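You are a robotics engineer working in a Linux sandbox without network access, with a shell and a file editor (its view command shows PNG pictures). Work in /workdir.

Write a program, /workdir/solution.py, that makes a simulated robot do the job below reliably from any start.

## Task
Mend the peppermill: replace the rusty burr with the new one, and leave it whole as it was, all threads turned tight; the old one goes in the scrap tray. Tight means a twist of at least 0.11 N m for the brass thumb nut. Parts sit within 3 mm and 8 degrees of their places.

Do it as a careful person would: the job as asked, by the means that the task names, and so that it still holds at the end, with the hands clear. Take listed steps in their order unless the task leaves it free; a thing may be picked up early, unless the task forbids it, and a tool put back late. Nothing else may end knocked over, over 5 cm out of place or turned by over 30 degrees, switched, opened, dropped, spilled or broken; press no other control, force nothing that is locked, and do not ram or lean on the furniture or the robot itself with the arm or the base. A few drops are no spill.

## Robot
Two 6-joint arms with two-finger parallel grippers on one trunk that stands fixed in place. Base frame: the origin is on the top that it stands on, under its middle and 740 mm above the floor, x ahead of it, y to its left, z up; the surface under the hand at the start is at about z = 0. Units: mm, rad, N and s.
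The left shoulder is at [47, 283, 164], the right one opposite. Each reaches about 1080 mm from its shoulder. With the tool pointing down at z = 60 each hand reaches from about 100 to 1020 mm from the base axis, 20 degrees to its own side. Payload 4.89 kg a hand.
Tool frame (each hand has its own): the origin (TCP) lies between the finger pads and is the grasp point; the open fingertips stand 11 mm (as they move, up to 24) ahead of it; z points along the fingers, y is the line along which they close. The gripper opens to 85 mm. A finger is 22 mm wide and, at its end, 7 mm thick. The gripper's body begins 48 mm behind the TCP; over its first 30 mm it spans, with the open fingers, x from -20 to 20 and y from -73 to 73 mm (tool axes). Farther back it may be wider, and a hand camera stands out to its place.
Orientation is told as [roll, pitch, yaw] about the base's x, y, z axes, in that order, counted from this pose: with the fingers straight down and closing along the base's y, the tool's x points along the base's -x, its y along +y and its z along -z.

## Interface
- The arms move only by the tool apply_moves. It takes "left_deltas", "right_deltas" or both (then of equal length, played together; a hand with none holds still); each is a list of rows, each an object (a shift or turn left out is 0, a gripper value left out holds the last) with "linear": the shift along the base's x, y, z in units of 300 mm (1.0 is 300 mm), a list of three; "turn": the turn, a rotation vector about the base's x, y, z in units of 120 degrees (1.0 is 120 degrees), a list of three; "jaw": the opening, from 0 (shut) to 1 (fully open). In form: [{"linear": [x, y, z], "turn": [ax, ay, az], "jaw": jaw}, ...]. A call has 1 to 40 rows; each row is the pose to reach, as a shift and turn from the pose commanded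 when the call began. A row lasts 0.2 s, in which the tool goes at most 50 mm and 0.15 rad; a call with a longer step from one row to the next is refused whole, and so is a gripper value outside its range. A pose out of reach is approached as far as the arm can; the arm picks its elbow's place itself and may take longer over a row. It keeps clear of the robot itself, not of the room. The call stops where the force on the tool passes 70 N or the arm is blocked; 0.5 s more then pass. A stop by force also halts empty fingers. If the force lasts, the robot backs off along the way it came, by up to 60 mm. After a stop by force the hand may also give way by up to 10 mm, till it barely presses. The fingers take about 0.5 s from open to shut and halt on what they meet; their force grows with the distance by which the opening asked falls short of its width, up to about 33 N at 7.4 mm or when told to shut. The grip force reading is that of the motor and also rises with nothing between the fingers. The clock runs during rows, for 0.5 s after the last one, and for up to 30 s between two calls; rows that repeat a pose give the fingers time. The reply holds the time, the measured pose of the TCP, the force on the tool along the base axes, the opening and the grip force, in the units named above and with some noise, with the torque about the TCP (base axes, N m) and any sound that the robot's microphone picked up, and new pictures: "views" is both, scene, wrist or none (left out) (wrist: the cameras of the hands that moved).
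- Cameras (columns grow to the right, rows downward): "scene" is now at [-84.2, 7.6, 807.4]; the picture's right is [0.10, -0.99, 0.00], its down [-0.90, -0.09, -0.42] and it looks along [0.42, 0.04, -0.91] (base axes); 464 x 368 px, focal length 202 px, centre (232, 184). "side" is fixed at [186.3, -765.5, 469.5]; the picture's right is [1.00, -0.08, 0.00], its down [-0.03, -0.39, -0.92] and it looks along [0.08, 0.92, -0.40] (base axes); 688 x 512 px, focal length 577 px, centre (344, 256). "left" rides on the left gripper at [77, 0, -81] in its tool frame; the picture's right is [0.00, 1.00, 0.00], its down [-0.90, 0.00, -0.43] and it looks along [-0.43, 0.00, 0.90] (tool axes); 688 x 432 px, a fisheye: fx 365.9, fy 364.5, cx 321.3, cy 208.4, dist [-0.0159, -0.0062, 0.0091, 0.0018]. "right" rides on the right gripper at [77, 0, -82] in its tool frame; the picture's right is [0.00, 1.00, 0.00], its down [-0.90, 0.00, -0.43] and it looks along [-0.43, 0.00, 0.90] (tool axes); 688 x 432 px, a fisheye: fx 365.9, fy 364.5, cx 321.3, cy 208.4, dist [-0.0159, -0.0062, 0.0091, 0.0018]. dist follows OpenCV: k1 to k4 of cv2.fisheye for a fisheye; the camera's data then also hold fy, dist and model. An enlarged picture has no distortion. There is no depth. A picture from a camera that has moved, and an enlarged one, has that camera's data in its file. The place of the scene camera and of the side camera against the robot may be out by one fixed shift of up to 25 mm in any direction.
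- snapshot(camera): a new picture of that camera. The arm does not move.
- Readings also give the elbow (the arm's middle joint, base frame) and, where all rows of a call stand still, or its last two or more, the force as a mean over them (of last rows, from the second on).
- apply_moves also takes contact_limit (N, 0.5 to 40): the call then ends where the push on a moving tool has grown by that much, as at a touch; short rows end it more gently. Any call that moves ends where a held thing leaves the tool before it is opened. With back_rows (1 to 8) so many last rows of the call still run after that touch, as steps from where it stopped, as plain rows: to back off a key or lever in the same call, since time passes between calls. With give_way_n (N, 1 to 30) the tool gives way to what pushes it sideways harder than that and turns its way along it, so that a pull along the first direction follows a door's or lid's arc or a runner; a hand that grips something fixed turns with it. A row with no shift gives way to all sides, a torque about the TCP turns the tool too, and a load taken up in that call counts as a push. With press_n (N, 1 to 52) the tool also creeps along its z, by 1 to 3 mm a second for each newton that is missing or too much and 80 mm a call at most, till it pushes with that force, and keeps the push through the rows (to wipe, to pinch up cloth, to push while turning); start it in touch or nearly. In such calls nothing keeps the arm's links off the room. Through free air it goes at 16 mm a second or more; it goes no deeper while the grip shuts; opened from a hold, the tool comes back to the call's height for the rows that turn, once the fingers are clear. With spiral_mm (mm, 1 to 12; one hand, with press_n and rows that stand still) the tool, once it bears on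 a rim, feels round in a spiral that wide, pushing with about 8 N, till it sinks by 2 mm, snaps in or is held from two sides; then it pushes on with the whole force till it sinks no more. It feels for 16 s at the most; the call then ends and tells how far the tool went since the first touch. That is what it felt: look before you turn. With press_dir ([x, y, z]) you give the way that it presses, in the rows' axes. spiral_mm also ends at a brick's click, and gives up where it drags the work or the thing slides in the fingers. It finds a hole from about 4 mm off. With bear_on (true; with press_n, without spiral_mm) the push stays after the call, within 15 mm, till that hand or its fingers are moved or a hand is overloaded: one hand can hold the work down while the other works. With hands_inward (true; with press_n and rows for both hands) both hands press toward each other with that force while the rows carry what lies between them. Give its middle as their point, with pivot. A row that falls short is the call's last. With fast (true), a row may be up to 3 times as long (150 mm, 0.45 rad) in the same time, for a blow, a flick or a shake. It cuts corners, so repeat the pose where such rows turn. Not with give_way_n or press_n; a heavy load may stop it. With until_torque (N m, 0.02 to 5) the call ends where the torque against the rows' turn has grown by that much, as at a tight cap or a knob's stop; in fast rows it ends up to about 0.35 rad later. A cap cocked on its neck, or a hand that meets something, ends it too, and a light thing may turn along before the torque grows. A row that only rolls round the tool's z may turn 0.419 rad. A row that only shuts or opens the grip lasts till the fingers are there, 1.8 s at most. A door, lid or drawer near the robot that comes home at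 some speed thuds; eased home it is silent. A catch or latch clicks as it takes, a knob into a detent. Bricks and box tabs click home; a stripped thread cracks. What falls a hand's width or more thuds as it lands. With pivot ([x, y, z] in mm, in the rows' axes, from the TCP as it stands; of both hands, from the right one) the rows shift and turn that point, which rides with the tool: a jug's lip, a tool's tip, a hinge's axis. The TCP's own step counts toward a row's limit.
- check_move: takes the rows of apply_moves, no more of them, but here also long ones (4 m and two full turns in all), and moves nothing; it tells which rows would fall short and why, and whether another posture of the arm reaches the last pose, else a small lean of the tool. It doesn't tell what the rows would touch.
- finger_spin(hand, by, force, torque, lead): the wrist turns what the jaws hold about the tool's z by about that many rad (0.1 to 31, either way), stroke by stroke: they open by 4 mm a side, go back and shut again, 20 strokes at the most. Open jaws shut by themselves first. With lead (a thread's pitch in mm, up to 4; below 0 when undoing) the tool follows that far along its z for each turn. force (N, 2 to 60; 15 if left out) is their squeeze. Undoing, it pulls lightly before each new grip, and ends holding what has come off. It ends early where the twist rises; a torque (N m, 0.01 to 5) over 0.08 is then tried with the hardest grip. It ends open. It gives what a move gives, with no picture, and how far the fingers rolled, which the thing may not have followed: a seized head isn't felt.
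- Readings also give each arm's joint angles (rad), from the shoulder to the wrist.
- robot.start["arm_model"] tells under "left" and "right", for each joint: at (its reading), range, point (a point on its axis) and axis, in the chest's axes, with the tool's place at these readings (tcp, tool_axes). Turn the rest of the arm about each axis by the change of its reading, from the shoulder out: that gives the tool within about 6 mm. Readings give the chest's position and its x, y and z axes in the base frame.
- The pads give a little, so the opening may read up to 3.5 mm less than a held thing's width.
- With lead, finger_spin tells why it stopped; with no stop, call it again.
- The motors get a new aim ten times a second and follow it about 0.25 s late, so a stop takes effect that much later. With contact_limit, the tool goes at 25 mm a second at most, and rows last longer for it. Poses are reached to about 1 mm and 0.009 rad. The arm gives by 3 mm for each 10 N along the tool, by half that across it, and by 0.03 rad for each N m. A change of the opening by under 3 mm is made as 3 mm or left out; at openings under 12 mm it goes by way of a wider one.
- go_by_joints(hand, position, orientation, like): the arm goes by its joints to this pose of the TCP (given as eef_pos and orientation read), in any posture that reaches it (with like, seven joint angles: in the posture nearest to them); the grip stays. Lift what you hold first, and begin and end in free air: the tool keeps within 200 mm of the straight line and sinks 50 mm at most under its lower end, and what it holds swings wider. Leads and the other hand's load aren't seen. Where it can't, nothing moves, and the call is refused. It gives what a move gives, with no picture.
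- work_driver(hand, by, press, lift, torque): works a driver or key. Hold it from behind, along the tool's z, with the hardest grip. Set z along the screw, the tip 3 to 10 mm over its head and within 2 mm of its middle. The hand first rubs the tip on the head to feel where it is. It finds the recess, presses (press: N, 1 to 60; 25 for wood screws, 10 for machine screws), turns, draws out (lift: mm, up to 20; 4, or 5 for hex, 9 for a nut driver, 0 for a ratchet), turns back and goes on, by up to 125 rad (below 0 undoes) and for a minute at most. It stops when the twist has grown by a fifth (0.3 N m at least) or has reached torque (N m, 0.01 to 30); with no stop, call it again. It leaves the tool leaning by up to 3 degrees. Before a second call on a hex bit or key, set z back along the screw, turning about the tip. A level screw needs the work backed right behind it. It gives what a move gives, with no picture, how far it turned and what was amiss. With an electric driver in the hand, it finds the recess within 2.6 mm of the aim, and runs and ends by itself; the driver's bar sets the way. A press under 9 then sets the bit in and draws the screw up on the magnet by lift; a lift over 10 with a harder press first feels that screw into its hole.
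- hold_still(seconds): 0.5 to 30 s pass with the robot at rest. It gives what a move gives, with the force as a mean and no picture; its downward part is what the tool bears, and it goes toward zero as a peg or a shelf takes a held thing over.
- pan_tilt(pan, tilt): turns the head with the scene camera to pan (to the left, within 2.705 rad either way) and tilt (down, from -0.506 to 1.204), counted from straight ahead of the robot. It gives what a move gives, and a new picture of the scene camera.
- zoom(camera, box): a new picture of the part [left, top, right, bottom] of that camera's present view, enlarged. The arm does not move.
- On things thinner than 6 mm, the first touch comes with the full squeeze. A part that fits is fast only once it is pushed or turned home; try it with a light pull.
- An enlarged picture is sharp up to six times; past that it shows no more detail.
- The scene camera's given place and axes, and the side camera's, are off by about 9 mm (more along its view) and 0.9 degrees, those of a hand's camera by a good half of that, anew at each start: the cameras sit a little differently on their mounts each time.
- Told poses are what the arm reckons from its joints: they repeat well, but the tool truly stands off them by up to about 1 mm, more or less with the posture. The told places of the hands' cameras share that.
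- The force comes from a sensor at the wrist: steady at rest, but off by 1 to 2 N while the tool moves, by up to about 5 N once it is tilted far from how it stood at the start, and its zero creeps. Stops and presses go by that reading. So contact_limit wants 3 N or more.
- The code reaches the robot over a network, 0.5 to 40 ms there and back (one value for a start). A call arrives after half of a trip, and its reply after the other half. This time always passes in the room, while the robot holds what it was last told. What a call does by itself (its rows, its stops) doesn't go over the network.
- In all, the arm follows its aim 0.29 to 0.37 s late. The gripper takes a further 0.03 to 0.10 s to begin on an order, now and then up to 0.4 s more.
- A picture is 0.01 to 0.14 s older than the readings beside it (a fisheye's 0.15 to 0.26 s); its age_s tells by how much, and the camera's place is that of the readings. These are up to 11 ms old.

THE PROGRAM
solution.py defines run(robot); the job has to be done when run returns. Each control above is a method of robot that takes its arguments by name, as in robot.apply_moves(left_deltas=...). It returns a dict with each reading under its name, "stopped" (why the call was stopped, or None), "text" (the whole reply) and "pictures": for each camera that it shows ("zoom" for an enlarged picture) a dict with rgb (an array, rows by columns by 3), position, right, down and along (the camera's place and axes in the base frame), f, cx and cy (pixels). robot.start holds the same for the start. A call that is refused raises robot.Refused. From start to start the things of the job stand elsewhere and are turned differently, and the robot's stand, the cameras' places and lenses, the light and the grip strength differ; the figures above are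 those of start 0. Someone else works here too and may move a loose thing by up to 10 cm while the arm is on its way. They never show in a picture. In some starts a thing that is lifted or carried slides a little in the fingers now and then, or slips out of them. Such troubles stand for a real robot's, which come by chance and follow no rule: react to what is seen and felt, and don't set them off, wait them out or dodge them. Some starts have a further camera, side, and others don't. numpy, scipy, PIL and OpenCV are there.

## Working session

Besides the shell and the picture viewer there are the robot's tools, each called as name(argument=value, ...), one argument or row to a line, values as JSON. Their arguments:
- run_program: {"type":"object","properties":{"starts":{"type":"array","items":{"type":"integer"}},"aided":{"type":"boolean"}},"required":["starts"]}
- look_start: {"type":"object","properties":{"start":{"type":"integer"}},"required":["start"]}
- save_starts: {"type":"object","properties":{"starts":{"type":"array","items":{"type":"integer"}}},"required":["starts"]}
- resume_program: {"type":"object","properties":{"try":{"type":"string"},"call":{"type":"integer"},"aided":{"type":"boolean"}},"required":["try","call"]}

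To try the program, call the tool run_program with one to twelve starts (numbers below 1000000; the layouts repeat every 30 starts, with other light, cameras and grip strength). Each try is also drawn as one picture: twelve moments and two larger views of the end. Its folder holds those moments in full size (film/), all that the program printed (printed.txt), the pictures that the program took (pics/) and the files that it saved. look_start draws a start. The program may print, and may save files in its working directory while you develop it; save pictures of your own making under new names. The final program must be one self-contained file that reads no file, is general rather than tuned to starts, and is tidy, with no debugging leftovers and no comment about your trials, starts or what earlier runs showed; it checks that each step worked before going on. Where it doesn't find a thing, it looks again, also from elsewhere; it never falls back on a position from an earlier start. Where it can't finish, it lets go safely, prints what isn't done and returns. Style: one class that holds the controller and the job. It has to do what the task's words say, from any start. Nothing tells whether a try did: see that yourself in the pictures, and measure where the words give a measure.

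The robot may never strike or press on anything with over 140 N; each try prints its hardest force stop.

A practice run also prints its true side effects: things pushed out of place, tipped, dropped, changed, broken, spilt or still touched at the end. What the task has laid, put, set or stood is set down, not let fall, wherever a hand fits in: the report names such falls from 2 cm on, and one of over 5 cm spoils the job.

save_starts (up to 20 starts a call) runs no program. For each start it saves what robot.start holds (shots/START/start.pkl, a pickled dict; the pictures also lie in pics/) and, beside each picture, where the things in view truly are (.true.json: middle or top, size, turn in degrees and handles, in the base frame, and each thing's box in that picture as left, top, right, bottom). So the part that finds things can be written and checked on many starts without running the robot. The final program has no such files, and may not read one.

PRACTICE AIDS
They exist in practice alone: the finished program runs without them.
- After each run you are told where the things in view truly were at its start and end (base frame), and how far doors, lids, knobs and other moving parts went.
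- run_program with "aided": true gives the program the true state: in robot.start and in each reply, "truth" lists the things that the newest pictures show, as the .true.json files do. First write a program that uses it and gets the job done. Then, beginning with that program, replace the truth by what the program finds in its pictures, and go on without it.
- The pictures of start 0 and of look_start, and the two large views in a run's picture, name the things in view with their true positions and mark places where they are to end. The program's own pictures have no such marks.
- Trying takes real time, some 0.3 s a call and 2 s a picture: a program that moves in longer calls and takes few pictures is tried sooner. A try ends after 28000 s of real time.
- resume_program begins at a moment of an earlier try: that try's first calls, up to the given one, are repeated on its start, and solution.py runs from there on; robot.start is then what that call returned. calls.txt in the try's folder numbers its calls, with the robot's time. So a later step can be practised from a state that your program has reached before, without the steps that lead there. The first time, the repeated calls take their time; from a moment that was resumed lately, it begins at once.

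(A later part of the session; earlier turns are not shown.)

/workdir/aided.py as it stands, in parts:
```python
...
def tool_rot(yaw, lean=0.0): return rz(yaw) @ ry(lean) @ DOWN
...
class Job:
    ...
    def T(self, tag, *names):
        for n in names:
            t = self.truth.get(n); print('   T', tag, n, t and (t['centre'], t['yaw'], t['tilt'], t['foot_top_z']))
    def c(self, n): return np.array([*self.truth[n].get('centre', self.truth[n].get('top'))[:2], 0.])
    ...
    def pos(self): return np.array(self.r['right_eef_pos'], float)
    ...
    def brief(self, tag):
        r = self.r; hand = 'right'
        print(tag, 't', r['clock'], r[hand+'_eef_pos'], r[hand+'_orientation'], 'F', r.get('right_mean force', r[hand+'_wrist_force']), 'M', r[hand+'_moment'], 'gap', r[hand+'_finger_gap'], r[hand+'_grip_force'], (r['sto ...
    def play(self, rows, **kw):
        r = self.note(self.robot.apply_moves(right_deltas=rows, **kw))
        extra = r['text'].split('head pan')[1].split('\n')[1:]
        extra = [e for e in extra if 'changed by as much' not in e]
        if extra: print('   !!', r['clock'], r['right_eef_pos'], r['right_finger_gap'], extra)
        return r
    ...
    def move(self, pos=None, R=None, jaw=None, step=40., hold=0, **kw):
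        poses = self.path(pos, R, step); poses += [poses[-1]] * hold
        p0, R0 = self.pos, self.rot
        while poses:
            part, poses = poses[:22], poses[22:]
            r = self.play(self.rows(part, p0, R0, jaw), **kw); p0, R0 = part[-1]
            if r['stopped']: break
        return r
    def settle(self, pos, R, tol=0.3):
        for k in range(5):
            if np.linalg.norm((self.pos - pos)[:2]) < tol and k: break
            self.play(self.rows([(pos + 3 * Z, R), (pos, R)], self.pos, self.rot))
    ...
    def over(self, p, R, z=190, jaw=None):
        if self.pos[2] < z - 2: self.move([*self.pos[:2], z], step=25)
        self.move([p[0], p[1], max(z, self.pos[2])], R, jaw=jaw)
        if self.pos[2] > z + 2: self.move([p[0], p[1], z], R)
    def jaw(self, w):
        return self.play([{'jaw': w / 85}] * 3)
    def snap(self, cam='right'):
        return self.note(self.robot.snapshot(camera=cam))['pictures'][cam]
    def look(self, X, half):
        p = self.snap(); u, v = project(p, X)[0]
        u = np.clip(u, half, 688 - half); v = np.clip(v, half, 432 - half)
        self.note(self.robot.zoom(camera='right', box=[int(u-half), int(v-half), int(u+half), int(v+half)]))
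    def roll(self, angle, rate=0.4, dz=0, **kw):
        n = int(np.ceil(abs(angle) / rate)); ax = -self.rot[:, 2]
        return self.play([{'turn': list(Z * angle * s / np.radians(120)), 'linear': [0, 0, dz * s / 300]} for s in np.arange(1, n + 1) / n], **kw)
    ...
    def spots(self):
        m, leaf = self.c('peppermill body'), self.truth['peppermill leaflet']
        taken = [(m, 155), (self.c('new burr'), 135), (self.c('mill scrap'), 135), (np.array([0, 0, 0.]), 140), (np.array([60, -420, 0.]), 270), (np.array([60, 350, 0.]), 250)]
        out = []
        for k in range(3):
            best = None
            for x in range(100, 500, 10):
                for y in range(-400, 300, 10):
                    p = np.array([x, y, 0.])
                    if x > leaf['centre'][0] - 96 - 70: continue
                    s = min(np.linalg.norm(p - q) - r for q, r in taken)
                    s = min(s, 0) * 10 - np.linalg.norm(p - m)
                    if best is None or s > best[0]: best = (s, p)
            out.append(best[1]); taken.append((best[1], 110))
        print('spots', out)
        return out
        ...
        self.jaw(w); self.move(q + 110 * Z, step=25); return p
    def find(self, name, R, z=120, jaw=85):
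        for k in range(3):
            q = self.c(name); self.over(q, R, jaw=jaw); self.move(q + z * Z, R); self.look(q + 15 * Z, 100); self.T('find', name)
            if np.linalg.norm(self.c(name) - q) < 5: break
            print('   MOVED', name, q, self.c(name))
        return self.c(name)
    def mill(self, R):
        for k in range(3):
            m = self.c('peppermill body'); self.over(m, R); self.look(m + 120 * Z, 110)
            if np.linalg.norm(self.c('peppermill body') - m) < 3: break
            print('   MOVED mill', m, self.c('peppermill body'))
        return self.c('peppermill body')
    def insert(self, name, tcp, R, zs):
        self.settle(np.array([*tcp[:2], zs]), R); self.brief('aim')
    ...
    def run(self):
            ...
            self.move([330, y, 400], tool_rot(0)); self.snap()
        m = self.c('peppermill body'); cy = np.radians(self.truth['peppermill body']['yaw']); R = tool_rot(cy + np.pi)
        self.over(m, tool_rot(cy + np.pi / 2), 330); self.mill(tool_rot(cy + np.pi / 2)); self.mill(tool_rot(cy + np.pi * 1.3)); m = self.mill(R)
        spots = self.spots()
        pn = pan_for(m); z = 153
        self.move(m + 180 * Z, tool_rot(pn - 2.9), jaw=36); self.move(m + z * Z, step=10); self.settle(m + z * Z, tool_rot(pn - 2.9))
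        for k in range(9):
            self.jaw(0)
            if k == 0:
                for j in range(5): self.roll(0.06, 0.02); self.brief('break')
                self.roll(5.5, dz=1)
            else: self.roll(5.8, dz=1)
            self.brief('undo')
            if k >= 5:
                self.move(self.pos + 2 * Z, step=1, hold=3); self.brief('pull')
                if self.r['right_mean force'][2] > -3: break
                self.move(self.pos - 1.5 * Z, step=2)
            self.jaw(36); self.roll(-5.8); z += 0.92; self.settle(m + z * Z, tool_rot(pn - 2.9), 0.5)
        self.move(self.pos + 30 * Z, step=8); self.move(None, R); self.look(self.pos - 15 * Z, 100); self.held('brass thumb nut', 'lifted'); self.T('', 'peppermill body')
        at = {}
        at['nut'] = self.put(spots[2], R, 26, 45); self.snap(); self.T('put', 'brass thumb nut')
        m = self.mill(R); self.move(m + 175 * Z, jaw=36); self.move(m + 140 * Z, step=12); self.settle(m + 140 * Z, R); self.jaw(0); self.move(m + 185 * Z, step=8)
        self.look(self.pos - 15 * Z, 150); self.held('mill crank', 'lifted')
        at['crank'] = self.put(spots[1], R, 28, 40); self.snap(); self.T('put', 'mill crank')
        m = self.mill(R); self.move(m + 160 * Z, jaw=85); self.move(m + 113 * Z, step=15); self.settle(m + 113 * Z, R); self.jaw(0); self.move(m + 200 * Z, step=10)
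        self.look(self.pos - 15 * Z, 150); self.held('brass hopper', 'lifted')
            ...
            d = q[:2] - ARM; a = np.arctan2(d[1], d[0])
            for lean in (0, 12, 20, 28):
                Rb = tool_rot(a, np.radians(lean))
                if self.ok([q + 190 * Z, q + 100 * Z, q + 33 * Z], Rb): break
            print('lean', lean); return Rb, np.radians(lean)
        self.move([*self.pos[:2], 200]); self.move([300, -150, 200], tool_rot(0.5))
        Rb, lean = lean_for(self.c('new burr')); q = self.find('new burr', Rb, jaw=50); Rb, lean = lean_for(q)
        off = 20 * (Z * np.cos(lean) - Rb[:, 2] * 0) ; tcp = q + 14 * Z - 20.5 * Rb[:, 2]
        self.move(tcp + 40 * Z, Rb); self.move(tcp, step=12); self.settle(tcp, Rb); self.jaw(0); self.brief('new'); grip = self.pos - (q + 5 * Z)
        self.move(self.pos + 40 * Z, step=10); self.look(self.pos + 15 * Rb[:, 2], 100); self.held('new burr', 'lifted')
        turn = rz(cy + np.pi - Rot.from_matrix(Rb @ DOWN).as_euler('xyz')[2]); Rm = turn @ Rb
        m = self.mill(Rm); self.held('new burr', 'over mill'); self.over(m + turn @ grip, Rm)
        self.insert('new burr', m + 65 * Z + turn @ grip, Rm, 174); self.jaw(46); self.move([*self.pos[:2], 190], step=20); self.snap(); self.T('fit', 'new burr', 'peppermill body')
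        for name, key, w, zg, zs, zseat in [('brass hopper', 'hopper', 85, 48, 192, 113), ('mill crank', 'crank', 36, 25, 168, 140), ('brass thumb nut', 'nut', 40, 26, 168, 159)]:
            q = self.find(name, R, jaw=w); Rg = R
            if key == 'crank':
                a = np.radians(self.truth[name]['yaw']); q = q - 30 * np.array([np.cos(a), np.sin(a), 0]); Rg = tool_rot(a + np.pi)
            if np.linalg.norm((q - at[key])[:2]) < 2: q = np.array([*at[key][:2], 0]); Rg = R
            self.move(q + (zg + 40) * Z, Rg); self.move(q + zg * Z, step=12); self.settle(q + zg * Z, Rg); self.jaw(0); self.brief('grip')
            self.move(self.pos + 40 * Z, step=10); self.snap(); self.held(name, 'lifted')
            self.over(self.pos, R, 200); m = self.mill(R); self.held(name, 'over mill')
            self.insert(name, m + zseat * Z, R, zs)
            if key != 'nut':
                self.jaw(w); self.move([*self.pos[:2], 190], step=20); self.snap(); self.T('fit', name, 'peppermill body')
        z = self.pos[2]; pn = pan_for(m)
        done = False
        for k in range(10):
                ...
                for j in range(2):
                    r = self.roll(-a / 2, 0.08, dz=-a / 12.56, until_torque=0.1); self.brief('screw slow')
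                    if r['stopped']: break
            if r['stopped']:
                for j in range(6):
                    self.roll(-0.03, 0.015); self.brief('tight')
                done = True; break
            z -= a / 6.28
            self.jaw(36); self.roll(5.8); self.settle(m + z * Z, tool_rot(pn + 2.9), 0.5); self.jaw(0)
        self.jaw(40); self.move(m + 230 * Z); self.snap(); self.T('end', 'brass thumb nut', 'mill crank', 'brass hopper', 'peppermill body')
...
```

```bash
cd /workdir; python3 - <<'E'
s=open('aided.py').read()
s=s.replace('''    def find(self, name, R, z=120, jaw=85):
        for k in range(3):
            q = self.c(name); self.over(q, R, jaw=jaw); self.move(q + z * Z, R); self.look(q + 15 * Z, 100); self.T('find', name)
            if np.linalg.norm(self.c(name) - q) < 5: break
            print('   MOVED', name, q, self.c(name))
        return self.c(name)
''','''    def find(self, name, R, z=120, jaw=85):
        top = self.truth[name]['foot_top_z'][1]
        for k in range(4):
            q = self.c(name); self.over(q, R, jaw=jaw)
            for h in (z, top + 50, top + 30):
                self.move(q + h * Z, R)
                if h == z: self.look(q + 15 * Z, 100)
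                else: self.snap()
                if np.linalg.norm(self.c(name) - q) > 4:
                    print('   MOVED', name, q, self.c(name), 'at height', h, 't', self.r['clock'], self.truth[name]['yaw']); break
            else: break
        return self.c(name)
''')
s=s.replace("self.move(q + (zg + 40) * Z, Rg); self.move(q + zg * Z, step=12); self.settle(q + zg * Z, Rg); self.jaw(0); self.brief('grip')",
"self.move([*q[:2], self.pos[2]], Rg); self.move(q + zg * Z, step=12); self.settle(q + zg * Z, Rg); self.snap(); self.T('pregrip', name); self.jaw(0); self.brief('grip')")
s=s.replace("self.move(tcp + 40 * Z, Rb); self.move(tcp, step=12);","self.move([*tcp[:2], self.pos[2]], Rb); self.move(tcp, step=12); self.snap(); self.T('pregrip', 'new burr');")
s=s.replace('''            if k == 0:
                for j in range(5): self.roll(0.06, 0.02); self.brief('break')
                self.roll(5.5, dz=1)
            else: self.roll(5.8, dz=1)
''','''            self.roll(5.8, dz=1)
''')
s=s.replace("for k in range(5):\n            if np.linalg.norm((self.pos - pos)[:2]) < tol and k: break","for k in range(3):\n            if np.linalg.norm((self.pos - pos)[:2]) < tol: break").replace('tol=0.3','tol=0.4')
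s=s.replace("return self.play([{'jaw': w / 85}] * 3)","return self.play([{'jaw': w / 85}])")
s=s.replace("if k >= 5:","if k >= 6:").replace("tool_rot(pn - 2.9), 0.5)","tool_rot(pn - 2.9), 0.8)").replace("tool_rot(pn + 2.9), 0.5)","tool_rot(pn + 2.9), 0.8)")
open('aided.py','w').write(s)
E
cp aided.py solution.py
```

```text
(no output)
```

run_program(
  starts=[1,2,3,4],
  aided=true,
)

```text
start 1: the program ran to its end; ended at 334 s after 296 calls; force stops 0; side effects: none; picture: runs/013_start1/film.png
truly, at the start (base frame, mm): peppermill body middle [424.0, 99.0, 69.0], turned -37.0 degrees; new burr middle [320.0, -334.0, 19.0], turned -105.0 degrees; brass hopper middle [424.0, 99.0, 89.0], turned -37.0 degrees; mill crank middle [448.0, 81.0, 130.0], turned -37.0 degrees; brass thumb nut middle [424.0, 99.0, 137.0], turned -37.0 degrees; rusty burr middle [424.0, 99.0, 79.0], turned -37.0 degrees; mill scrap top [483.0, 291.0, 4.0], turned -70.0 degrees; scrap tray middle [483.0, 291.0, 11.0], turned -70.0 degrees; peppermill leaflet middle [619.0, -12.0, 133.0], turned -89.0 degrees
truly, at the end (base frame, mm): peppermill body middle [423.0, 99.0, 69.0], turned -36.0 degrees; new burr middle [423.0, 99.0, 79.0], turned 19.0 degrees; brass hopper middle [423.0, 99.0, 95.0], turned -35.0 degrees; mill crank middle [445.0, 78.0, 135.0], turned -44.0 degrees; brass thumb nut middle [423.0, 99.0, 141.0], turned -131.0 degrees; rusty burr middle [482.0, 292.0, 18.0], turned -76.0 degrees; mill scrap top [483.0, 291.0, 4.0], turned -70.0 degrees; peppermill leaflet middle [619.0, -12.0, 133.0], turned -89.0 degrees; scrap tray middle [483.0, 291.0, 11.0], turned -70.0 degrees
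0, 0.02, 0.01] gap 20.0 40.9 stopped in row 3 (right hand): the force on the tool changed
ins t 288.7 [423.3, 98.6, 144.5] [-0.003, 0.007, 2.494] F [2.1, -1.1, -0.3] M [0.08, -0.15, 0.01] gap 20.0 40.4 stopped in row 3 (right hand): the force on the tool changed
   STUCK mill crank
   T fit mill crank ([449.0, 80.0, 132.0], -36.0, 7, [112.0, 152.0])
   T fit peppermill body ([423.0, 99.0, 69.0], -36.0, 0, [0.0, 137.0])
   T pregrip brass thumb nut ([340.0, 230.0, 10.0], 61.0, 0, [0.0, 19.0])
grip t 300.3 [339.9, 229.6, 25.3] [0.005, 0.0, 2.494] F [-0.71, -0.66, 0.34] M [0.06, -0.09, 0.01] gap 24.3 40.9 
   H lifted brass thumb nut t 301.7 in tool [ 0.7  0.5 15.8] tilt 0 yaw 62.0 gap 24.3 z [41.0, 60.0]
   H over mill brass thumb nut t 306.5 in tool [ 0.2 -0.1 15.8] tilt 0 yaw 62.0 gap 24.3 z [165.0, 184.0]
aim t 308.5 [423.1, 98.8, 167.5] [0.0, -0.005, 2.494] F [-0.9, -0.4, -0.7] M [0.06, -0.12, 0.0] gap 24.3 40.8 
ins t 310.1 [422.7, 99.3, 158.3] [0.002, -0.005, 2.492] F [-0.6, -0.5, -0.1] M [0.02, -0.1, -0.02] gap 24.3 40.9 stopped in row 4 (right hand): the force on the tool changed
screw t 314.7 [422.9, 99.0, 157.5] [0.003, -0.003, -2.15] F [-1.1, 0.1, 0.6] M [0.05, -0.12, 0.01] gap 24.3 40.8 
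   !! 326.3 [423.0, 98.9, 156.4] 24.3 ['stopped in row 18 (right hand): the torque grew by the amount asked; the commanded pose is now the measured one']
screw t 326.3 [423.0, 98.9, 156.4] [0.0, 0.0, -1.305] F [-0.8, -0.7, -0.5] M [0.09, -0.08, -0.04] gap 24.3 40.9 stopped in row 18 (right hand): the torque grew by the amoun
tight t 327.3 [423.0, 98.9, 156.4] [0.002, 0.0, -1.328] F [-1.5, -0.5, -0.6] M [0.06, -0.19, 0.03] gap 24.3 40.8 
tight t 328.3 [423.0, 98.9, 156.4] [0.0, 0.0, -1.36] F [-1.0, -1.1, 0.3] M [0.14, -0.11, 0.04] gap 24.3 40.8 
tight t 329.3 [423.0, 98.9, 156.4] [0.0, 0.0, -1.388] F [-1.2, -0.1, -0.5] M [0.02, -0.17, 0.04] gap 24.3 40.7 
tight t 330.3 [423.0, 98.9, 156.4] [0.0, 0.0, -1.419] F [-1.0, -0.7, -0.4] M [0.1, -0.14, 0.06] gap 24.3 40.2 
tight t 331.3 [422.9, 98.9, 156.4] [0.002, 0.0, -1.45] F [-0.7, -0.4, -0.1] M [0.04, -0.09, 0.08] gap 24.3 40.9 
tight t 332.3 [422.9, 98.9, 156.4] [0.0, 0.002, -1.478] F [-0.3, 0.0, -0.5] M [0.0, -0.02, 0.09] gap 24.3 40.7 
   T end brass thumb nut ([423.0, 99.0, 141.0], -131.0, 0, [131.0, 150.0])
   T end mill crank ([445.0, 78.0, 135.0], -44.0, 0, [119.0, 150.0])
   T end brass hopper ([423.0, 99.0, 95.0], -35.0, 4, [69.0, 121.0])
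   T end peppermill body ([423.0, 99.0, 69.0], -36.0, 0, [0.0, 137.0])

start 2: the program ran to its end; ended at 182 s after 149 calls; force stops 0; side effects: none; picture: runs/013_start2/film.png
truly, at the start (base frame, mm): peppermill body middle [302.0, -63.0, 69.0], turned -67.0 degrees; new burr middle [186.0, -277.0, 19.0], turned -96.0 degrees; brass hopper middle [302.0, -63.0, 89.0], turned -67.0 degrees; mill crank middle [314.0, -91.0, 130.0], turned -67.0 degrees; brass thumb nut middle [302.0, -63.0, 137.0], turned -67.0 degrees; rusty burr middle [302.0, -63.0, 79.0], turned -67.0 degrees; mill scrap top [284.0, 282.0, 4.0], turned -98.0 degrees; peppermill leaflet middle [480.0, 50.0, 133.0], turned -90.0 degrees
truly, at the end (base frame, mm): peppermill body middle [302.0, -63.0, 69.0], turned -66.0 degrees; new burr middle [189.0, -278.0, 19.0], turned -92.0 degrees; brass hopper middle [161.0, -1.0, 24.0], turned -66.0 degrees; mill crank middle [253.0, 53.0, 15.0], turned -66.0 degrees; brass thumb nut middle [160.0, -129.0, 10.0], turned 9.0 degrees; rusty burr middle [285.0, 282.0, 18.0], turned -75.0 degrees; mill scrap top [284.0, 282.0, 4.0], turned -98.0 degrees; blue spares tray middle [186.0, -277.0, 6.0], turned -96.0 degrees; peppermill leaflet middle [480.0, 50.0, 133.0], turned -90.0 degrees
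7] F [-0.2, 0.9, 0.4] M [-0.04, -0.01, -0.03] gap 24.7 27.1 
undo t 71.0 [301.8, -62.7, 157.9] [0.002, 0.005, -2.702] F [-0.1, 0.6, 1.0] M [-0.01, -0.02, -0.03] gap 24.5 26.4 
undo t 80.1 [301.9, -62.8, 159.3] [-0.002, 0.007, -2.705] F [0.3, 1.0, 1.1] M [-0.03, 0.04, -0.02] gap 24.0 26.7 
undo t 89.3 [301.9, -62.9, 159.8] [0.004, 0.005, -2.704] F [0.3, 0.4, 0.3] M [-0.02, 0.02, -0.02] gap 24.5 26.8 
pull t 90.9 [302.2, -62.6, 161.7] [0.004, 0.005, -2.705] F [0.1, 0.35, -0.22] M [-0.05, 0.04, -0.03] gap 24.5 27.2 
   H lifted brass thumb nut t 95.5 in tool [-0.6 -0.3 17.6] tilt 0 yaw 9.0 gap 24.5 z [166.0, 185.0]
   T  peppermill body ([302.0, -63.0, 69.0], -66.0, 0, [0.0, 137.0])
put t 101.1 [159.9, -129.7, 26.6] [-0.005, -0.005, 1.977] F [-0.1, 0.1, 0.9] M [-0.01, -0.01, 0.01] gap 24.5 26.5 stopped in row 7 (right hand): the force on the tool changed
   T put brass thumb nut ([160.0, -129.0, 10.0], 9.0, 0, [0.0, 19.0])
   H lifted mill crank t 114.7 in tool [31.4 -0.5 12.6] tilt 4 yaw -67.0 gap 19.9 z [154.0, 190.0]
put t 123.2 [240.1, 80.1, 30.0] [-0.007, -0.005, 1.969] F [0.0, 0.0, -0.4] M [0.04, 0.0, -0.01] gap 19.9 26.2 stopped in row 7 (right hand): the force on the tool changed
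   T put mill crank ([253.0, 53.0, 15.0], -66.0, 0, [0.0, 30.0])
   H lifted brass hopper t 138.0 in tool [ 1.  -0.2 24.9] tilt 0 yaw -66.0 gap 58.1 z [151.0, 199.0]
put t 144.6 [159.7, -0.4, 48.7] [0.002, -0.002, 1.972] F [-0.5, 0.2, -1.1] M [-0.01, -0.06, 0.01] gap 58.1 26.1 stopped in row 7 (right hand): the force on the tool changed
   T put brass hopper ([161.0, -1.0, 24.0], -66.0, 0, [0.0, 48.0])
   H lifted rusty burr t 157.3 in tool [-0.1 -0.5 17.3] tilt 0 yaw -66.0 gap 31.9 z [159.0, 186.0]
   H over tray rusty burr t 159.8 in tool [ 0.1 -0.3 17.8] tilt 0 yaw -76.0 gap 31.9 z [160.0, 187.0]
put t 164.0 [284.1, 282.2, 35.1] [0.007, -0.002, 1.821] F [-0.6, 0.3, 1.3] M [-0.03, -0.1, 0.01] gap 31.9 26.5 stopped in row 8 (right hand): the force on the tool changed
   T put rusty burr ([285.0, 282.0, 18.0], -75.0, 0, [4.0, 31.0])
lean 12
lean 12
   T pregrip new burr ([186.0, -277.0, 19.0], -96.0, 0, [5.0, 32.0])
new t 181.1 [189.0, -273.8, 33.8] [-0.009, 0.21, 0.846] F [-0.04, 0.14, 1.1] M [-0.01, 0.0, 0.01] gap 31.7 26.4 
   !! 182.4 [188.7, -273.7, 74.5] 0.7 ['stopped in row 4 (right hand): the held thing left the tool; the commanded pose is now the measured one']
   H lifted new burr t 182.4 in tool [-8.6 -2.8 54.9] tilt 0 yaw -92.0 gap 0.7 z [5.0, 32.0]
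LOST new burr

start 3: the program ran to its end; ended at 301 s after 254 calls; force stops 0; side effects: none; picture: runs/013_start3/film.png
truly, at the start (base frame, mm): peppermill body middle [233.0, -52.0, 69.0], turned -124.0 degrees; new burr middle [142.0, -248.0, 19.0], turned -80.0 degrees; brass hopper middle [233.0, -52.0, 89.0], turned -124.0 degrees; mill crank middle [217.0, -77.0, 130.0], turned -124.0 degrees; brass thumb nut middle [233.0, -52.0, 137.0], turned -124.0 degrees; rusty burr middle [233.0, -52.0, 79.0], turned -124.0 degrees; mill scrap top [218.0, 284.0, 4.0], turned -119.0 degrees; peppermill leaflet middle [454.0, 140.0, 133.0], turned -84.0 degrees
truly, at the end (base frame, mm): peppermill body middle [233.0, -52.0, 69.0], turned -124.0 degrees; new burr middle [233.0, -52.0, 79.0], turned -88.0 degrees; brass hopper middle [234.0, -51.0, 89.0], turned -121.0 degrees; mill crank middle [215.0, -77.0, 128.0], turned -124.0 degrees; brass thumb nut middle [278.0, 109.0, 10.0], turned -106.0 degrees; rusty burr middle [217.0, 284.0, 18.0], turned -81.0 degrees; mill scrap top [218.0, 284.0, 4.0], turned -119.0 degrees; peppermill leaflet middle [454.0, 140.0, 133.0], turned -84.0 degrees; scrap tray middle [218.0, 284.0, 11.0], turned -119.0 degrees; blue spares tray middle [142.0, -248.0, 6.0], turned -80.0 degrees
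 -2.3] M [-0.04, 0.03, 0.01] gap 58.1 21.5 
ins t 231.3 [233.3, -50.7, 117.8] [-0.002, 0.0, 0.982] F [0.2, -0.1, -2.7] M [0.02, -0.03, 0.01] gap 58.1 21.3 stopped in row 6 (right hand): the force on the tool changed
ins t 235.9 [233.6, -51.7, 114.9] [0.002, 0.005, 0.976] F [1.0, 0.1, -2.2] M [-0.01, 0.14, 0.01] gap 58.1 21.6 stopped in row 4 (right hand): the force on the tool changed
ins t 240.3 [233.7, -50.8, 114.9] [0.0, -0.007, 0.976] F [0.8, -0.2, -2.1] M [0.04, 0.1, 0.02] gap 58.1 22.0 stopped in row 3 (right hand): the force on the tool changed
ins t 245.7 [233.3, -51.9, 114.7] [0.002, -0.002, 0.976] F [1.3, 4.6, -3.9] M [0.13, 0.03, 0.01] gap 58.1 21.7 stopped in row 3 (right hand): the force on the tool changed
ins t 251.1 [234.4, -51.1, 114.7] [0.0, 0.002, 0.981] F [-0.3, 0.3, -2.3] M [-0.02, -0.03, 0.02] gap 58.1 21.7 stopped in row 3 (right hand): the force on the tool changed
ins t 256.5 [234.2, -51.1, 114.5] [-0.001, 0.005, 0.979] F [0.3, 0.0, -2.5] M [0.01, 0.04, 0.01] gap 58.1 21.4 stopped in row 3 (right hand): the force on the tool changed
   STUCK brass hopper
   T fit brass hopper ([234.0, -51.0, 89.0], -121.0, 0, [65.0, 113.0])
   T fit peppermill body ([233.0, -52.0, 69.0], -124.0, 0, [0.0, 137.0])
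   T pregrip mill crank ([152.0, 64.0, 15.0], -124.0, 0, [0.0, 30.0])
grip t 272.1 [169.8, 89.1, 24.6] [0.0, 0.002, 0.978] F [0.5, 0.35, -0.16] M [-0.09, 0.17, 0.01] gap 19.5 21.7 
   H lifted mill crank t 273.6 in tool [30.9  0.8 10.3] tilt 0 yaw -124.0 gap 19.5 z [40.0, 70.0]
   H over mill mill crank t 278.9 in tool [29.6  0.3 10. ] tilt 0 yaw -124.0 gap 19.5 z [165.0, 196.0]
aim t 282.4 [232.9, -51.9, 167.9] [0.0, 0.004, 0.977] F [-0.1, 0.1, -1.3] M [0.01, -0.01, 0.02] gap 19.5 21.5 
ins t 285.4 [233.3, -51.6, 139.6] [0.0, 0.004, 0.977] F [0.3, -0.2, 0.0] M [0.06, 0.02, 0.02] gap 19.5 21.9 stopped in row 11 (right hand): the force on the tool change
   T fit mill crank ([215.0, -77.0, 128.0], -124.0, 5, [110.0, 146.0])
   T fit peppermill body ([233.0, -52.0, 69.0], -124.0, 0, [0.0, 137.0])
   T pregrip brass thumb nut ([280.0, 101.0, 10.0], -110.0, 0, [0.0, 19.0])
grip t 299.5 [280.1, 100.0, 25.8] [0.0, 0.002, 0.978] F [0.01, 0.18, -0.52] M [-0.03, 0.0, 0.0] gap 24.2 22.3 
   !! 301.0 [279.9, 100.0, 65.8] 0.0 ['stopped in row 4 (right hand): the held thing left the tool; the commanded pose is now the measured one']
   H lifted brass thumb nut t 301.0 in tool [-6.5  6.6 55.8] tilt 0 yaw -106.0 gap 0.0 z [0.0, 19.0]
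LOST brass thumb nut

start 4: the program ran to its end; ended at 394 s after 283 calls; force stops 0; side effects: none; picture: runs/013_start4/film.png
truly, at the start (base frame, mm): peppermill body middle [362.0, -202.0, 69.0], turned -114.0 degrees; new burr middle [302.0, -407.0, 19.0], turned -102.0 degrees; brass hopper middle [362.0, -202.0, 89.0], turned -114.0 degrees; mill crank middle [349.0, -230.0, 130.0], turned -114.0 degrees; brass thumb nut middle [362.0, -202.0, 137.0], turned -114.0 degrees; rusty burr middle [362.0, -202.0, 79.0], turned -114.0 degrees; mill scrap top [364.0, 186.0, 4.0], turned -62.0 degrees; peppermill leaflet middle [567.0, -105.0, 133.0], turned -90.0 degrees; blue spares tray middle [302.0, -407.0, 6.0], turned -102.0 degrees; scrap tray middle [364.0, 186.0, 11.0], turned -62.0 degrees
truly, at the end (base frame, mm): peppermill body middle [362.0, -202.0, 69.0], turned -114.0 degrees; new burr middle [362.0, -202.0, 79.0], turned -40.0 degrees; brass hopper middle [363.0, -201.0, 89.0], turned -114.0 degrees; mill crank middle [350.0, -229.0, 130.0], turned -115.0 degrees; brass thumb nut middle [362.0, -202.0, 136.0], turned -75.0 degrees; rusty burr middle [364.0, 186.0, 18.0], turned -76.0 degrees; mill scrap top [364.0, 186.0, 4.0], turned -62.0 degrees; peppermill leaflet middle [567.0, -105.0, 133.0], turned -90.0 degrees; blue spares tray middle [302.0, -407.0, 6.0], turned -102.0 degrees; scrap tray middle [364.0, 186.0, 11.0], turned -62.0 degrees
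[0.0, -0.002, 1.157] F [0.6, -0.1, -0.3] M [0.02, 0.07, 0.01] gap 23.9 38.7 
ins t 293.8 [362.2, -202.0, 159.4] [0.0, -0.002, 1.157] F [0.9, 0.4, 0.5] M [-0.05, 0.06, 0.0] gap 23.9 38.4 stopped in row 5 (right hand): the force on the tool changed
screw t 297.8 [361.6, -201.9, 158.6] [0.0, 0.001, -2.644] F [0.4, 0.4, 0.3] M [-0.04, 0.09, 0.02] gap 23.9 39.1 
screw t 308.3 [361.9, -201.9, 157.7] [0.003, 0.0, -2.642] F [0.3, 0.0, 0.1] M [0.03, 0.05, 0.01] gap 23.9 38.6 
screw t 320.0 [362.0, -202.1, 157.0] [0.0, 0.0, -2.637] F [0.4, 0.0, 0.3] M [0.0, 0.07, 0.02] gap 24.4 39.1 
screw t 330.5 [361.8, -201.9, 155.9] [0.005, 0.002, -2.634] F [-0.2, 0.6, 0.2] M [-0.02, 0.02, 0.04] gap 24.4 39.0 
screw t 343.0 [362.2, -201.8, 154.8] [0.003, -0.002, -2.642] F [0.4, 0.2, 0.6] M [-0.02, 0.01, 0.01] gap 24.8 38.2 
screw slow t 357.3 [362.2, -202.0, 154.6] [0.004, -0.002, 0.26] F [0.8, 0.1, 0.1] M [-0.07, 0.13, 0.03] gap 24.8 38.5 
screw slow t 365.4 [362.0, -201.8, 154.4] [0.002, -0.002, -2.637] F [0.2, 0.1, 0.4] M [-0.01, 0.03, 0.02] gap 24.8 39.3 
screw slow t 379.2 [362.3, -201.9, 153.6] [0.003, 0.0, 0.262] F [0.3, 0.0, 0.3] M [-0.06, 0.03, 0.03] gap 24.8 38.7 
   !! 385.6 [362.0, -202.1, 153.2] 24.8 ['stopped in row 30 (right hand): the torque grew by the amount asked; the commanded pose is now the measured one']
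screw slow t 385.6 [362.0, -202.1, 153.2] [0.003, -0.002, -1.906] F [0.8, 0.3, 0.4] M [-0.06, 0.14, -0.08] gap 24.8 39.1 stopped in row 30 (right hand): the torque grew by the amoun
tight t 386.7 [362.0, -202.1, 153.2] [0.003, -0.002, -1.916] F [0.5, -0.3, 0.5] M [-0.01, 0.08, 0.12] gap 24.8 39.0 
tight t 387.8 [362.0, -202.0, 153.2] [0.002, -0.002, -1.948] F [0.5, -0.2, 0.3] M [0.0, 0.08, 0.12] gap 24.4 38.7 
tight t 388.8 [362.0, -202.0, 153.2] [0.002, -0.002, -1.979] F [0.5, 0.1, -0.2] M [-0.05, 0.09, 0.03] gap 24.4 39.4 
tight t 389.9 [362.0, -202.0, 153.2] [0.002, -0.001, -2.007] F [0.4, 0.1, 0.0] M [-0.02, 0.03, 0.13] gap 24.4 39.1 
tight t 391.0 [362.0, -202.0, 153.2] [0.002, -0.002, -2.035] F [0.6, 0.1, 0.0] M [-0.03, 0.07, 0.17] gap 24.4 39.1 
tight t 392.1 [362.0, -201.9, 153.2] [0.002, -0.003, -2.066] F [0.6, -0.2, 0.5] M [-0.01, 0.09, 0.19] gap 24.4 39.3 
   T end brass thumb nut ([362.0, -202.0, 136.0], -75.0, 0, [127.0, 146.0])
   T end mill crank ([350.0, -229.0, 130.0], -115.0, 0, [115.0, 145.0])
   T end brass hopper ([363.0, -201.0, 89.0], -114.0, 0, [65.0, 113.0])
   T end peppermill body ([362.0, -202.0, 69.0], -114.0, 0, [0.0, 137.0])
```

```bash
cd /workdir; ls runs; for d in runs/01[3-6]*; do echo == $d; grep -E 'MOVED|!!|LOST|STUCK|NO |lean|T end|H ' $d/printed.txt | cut -c1-200; done
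```

```text
003_start0
004_start0
005_start0
006_start0
007_start0
008_start0
009_start0
010_start0
011_start0
012_start0
013_start1
013_start2
013_start3
013_start4
== runs/013_start1
   H lifted brass thumb nut t 100.3 in tool [-0.3  0.2 17.3] tilt 0 yaw 61.0 gap 24.8 z [165.0, 184.0]
   H lifted mill crank t 121.4 in tool [30.9  0.3 12. ] tilt 5 yaw -36.0 gap 20.0 z [155.0, 191.0]
   H lifted brass hopper t 141.7 in tool [ 1.4  0.1 23.6] tilt 0 yaw -36.0 gap 57.9 z [152.0, 200.0]
   H lifted rusty burr t 161.9 in tool [-0.3  0.  16.9] tilt 0 yaw -37.0 gap 32.0 z [158.0, 185.0]
   H over tray rusty burr t 163.8 in tool [-0.2  0.1 17. ] tilt 1 yaw -76.0 gap 32.0 z [159.0, 187.0]
lean 0
lean 0
   H lifted new burr t 188.8 in tool [ 0.  -0.3 16.2] tilt 0 yaw -106.0 gap 32.0 z [45.0, 72.0]
   H over mill new burr t 194.6 in tool [-0.2  0.5 16. ] tilt 1 yaw 19.0 gap 32.0 z [160.0, 188.0]
   H lifted brass hopper t 215.3 in tool [ 0.6  0.4 24.1] tilt 0 yaw -36.0 gap 57.9 z [40.0, 88.0]
   H over mill brass hopper t 220.0 in tool [ 1.3  0.4 24.6] tilt 1 yaw -36.0 gap 57.9 z [142.0, 191.0]
   STUCK brass hopper
   H lifted mill crank t 261.4 in tool [29.5 -0.3  9.8] tilt 0 yaw -36.0 gap 20.0 z [39.0, 70.0]
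   H over mill mill crank t 266.3 in tool [29.3 -0.   9.6] tilt 0 yaw -37.0 gap 20.0 z [166.0, 196.0]
   STUCK mill crank
   H lifted brass thumb nut t 301.7 in tool [ 0.7  0.5 15.8] tilt 0 yaw 62.0 gap 24.3 z [41.0, 60.0]
   H over mill brass thumb nut t 306.5 in tool [ 0.2 -0.1 15.8] tilt 0 yaw 62.0 gap 24.3 z [165.0, 184.0]
   !! 326.3 [423.0, 98.9, 156.4] 24.3 ['stopped in row 18 (right hand): the torque grew by the amount asked; the commanded pose is now the measured one']
   T end brass thumb nut ([423.0, 99.0, 141.0], -131.0, 0, [131.0, 150.0])
   T end mill crank ([445.0, 78.0, 135.0], -44.0, 0, [119.0, 150.0])
   T end brass hopper ([423.0, 99.0, 95.0], -35.0, 4, [69.0, 121.0])
   T end peppermill body ([423.0, 99.0, 69.0], -36.0, 0, [0.0, 137.0])
== runs/013_start2
   H lifted brass thumb nut t 95.5 in tool [-0.6 -0.3 17.6] tilt 0 yaw 9.0 gap 24.5 z [166.0, 185.0]
   H lifted mill crank t 114.7 in tool [31.4 -0.5 12.6] tilt 4 yaw -67.0 gap 19.9 z [154.0, 190.0]
   H lifted brass hopper t 138.0 in tool [ 1.  -0.2 24.9] tilt 0 yaw -66.0 gap 58.1 z [151.0, 199.0]
   H lifted rusty burr t 157.3 in tool [-0.1 -0.5 17.3] tilt 0 yaw -66.0 gap 31.9 z [159.0, 186.0]
   H over tray rusty burr t 159.8 in tool [ 0.1 -0.3 17.8] tilt 0 yaw -76.0 gap 31.9 z [160.0, 187.0]
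lean 12
lean 12
   !! 182.4 [188.7, -273.7, 74.5] 0.7 ['stopped in row 4 (right hand): the held thing left the tool; the commanded pose is now the measured one']
   H lifted new burr t 182.4 in tool [-8.6 -2.8 54.9] tilt 0 yaw -92.0 gap 0.7 z [5.0, 32.0]
LOST new burr
== runs/013_start3
   H lifted brass thumb nut t 99.2 in tool [-0.9  0.7 16.7] tilt 0 yaw -110.0 gap 24.2 z [165.0, 185.0]
   H lifted mill crank t 117.1 in tool [31.9  0.7 11.9] tilt 5 yaw -124.0 gap 19.5 z [155.0, 192.0]
   H lifted brass hopper t 139.8 in tool [ 1.1  0.5 23.4] tilt 0 yaw -124.0 gap 58.1 z [153.0, 201.0]
   H lifted rusty burr t 158.6 in tool [ 0.1  0.7 16. ] tilt 0 yaw -124.0 gap 32.0 z [160.0, 187.0]
   H over tray rusty burr t 161.2 in tool [-0.7  0.9 16.7] tilt 0 yaw -81.0 gap 31.6 z [159.0, 186.0]
lean 12
lean 12
   H lifted new burr t 184.1 in tool [ 0.7 -0.4 15.7] tilt 0 yaw -80.0 gap 31.6 z [45.0, 72.0]
   H over mill new burr t 187.8 in tool [ 0.5  0.6 15.8] tilt 0 yaw -88.0 gap 31.6 z [161.0, 188.0]
   H lifted brass hopper t 218.3 in tool [ 0.7  0.4 24.4] tilt 0 yaw -123.0 gap 58.1 z [40.0, 89.0]
   H over mill brass hopper t 223.3 in tool [ 0.9  0.1 26.2] tilt 0 yaw -121.0 gap 58.1 z [141.0, 189.0]
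   STUCK brass hopper
   H lifted mill crank t 273.6 in tool [30.9  0.8 10.3] tilt 0 yaw -124.0 gap 19.5 z [40.0, 70.0]
   H over mill mill crank t 278.9 in tool [29.6  0.3 10. ] tilt 0 yaw -124.0 gap 19.5 z [165.0, 196.0]
   !! 301.0 [279.9, 100.0, 65.8] 0.0 ['stopped in row 4 (right hand): the held thing left the tool; the commanded pose is now the measured one']
   H lifted brass thumb nut t 301.0 in tool [-6.5  6.6 55.8] tilt 0 yaw -106.0 gap 0.0 z [0.0, 19.0]
LOST brass thumb nut
== runs/013_start4
   H lifted brass thumb nut t 103.2 in tool [ 0.2 -0.3 21. ] tilt 0 yaw -68.0 gap 23.9 z [162.0, 181.0]
   H lifted mill crank t 122.4 in tool [31.6 -0.1 11.7] tilt 5 yaw -114.0 gap 19.5 z [155.0, 191.0]
   H lifted brass hopper t 142.2 in tool [-0.2  0.3 22.9] tilt 0 yaw -114.0 gap 58.0 z [153.0, 201.0]
   H lifted rusty burr t 165.4 in tool [-0.5 -0.1 16.8] tilt 0 yaw -114.0 gap 31.9 z [160.0, 187.0]
   H over tray rusty burr t 168.2 in tool [-0.5 -0.1 16.5] tilt 0 yaw -76.0 gap 31.9 z [160.0, 187.0]
lean 0
lean 12
   H lifted new burr t 193.2 in tool [ 0.6 -0.1 16.8] tilt 0 yaw -102.0 gap 30.9 z [45.0, 72.0]
   H over mill new burr t 197.4 in tool [-0.1 -0.2 16.5] tilt 0 yaw -40.0 gap 30.9 z [161.0, 188.0]
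   H lifted brass hopper t 219.1 in tool [ 0.2  0.5 24.4] tilt 0 yaw -114.0 gap 58.0 z [40.0, 88.0]
   H over mill brass hopper t 224.1 in tool [ 0.6  0.2 24.2] tilt 0 yaw -114.0 gap 58.0 z [142.0, 190.0]
   H lifted mill crank t 246.2 in tool [29.4  0.3 10. ] tilt 0 yaw -114.0 gap 19.5 z [40.0, 70.0]
   H over mill mill crank t 251.3 in tool [29.7 -0.   9.9] tilt 0 yaw -114.0 gap 19.5 z [165.0, 195.0]
   H lifted brass thumb nut t 283.4 in tool [-0.3 -0.2 17.5] tilt 0 yaw -68.0 gap 23.9 z [40.0, 59.0]
   H over mill brass thumb nut t 288.9 in tool [ 0.7  0.2 17.2] tilt 0 yaw -68.0 gap 23.9 z [164.0, 183.0]
   !! 385.6 [362.0, -202.1, 153.2] 24.8 ['stopped in row 30 (right hand): the torque grew by the amount asked; the commanded pose is now the measured one']
   T end brass thumb nut ([362.0, -202.0, 136.0], -75.0, 0, [127.0, 146.0])
   T end mill crank ([350.0, -229.0, 130.0], -115.0, 0, [115.0, 145.0])
   T end brass hopper ([363.0, -201.0, 89.0], -114.0, 0, [65.0, 113.0])
   T end peppermill body ([362.0, -202.0, 69.0], -114.0, 0, [0.0, 137.0])
```

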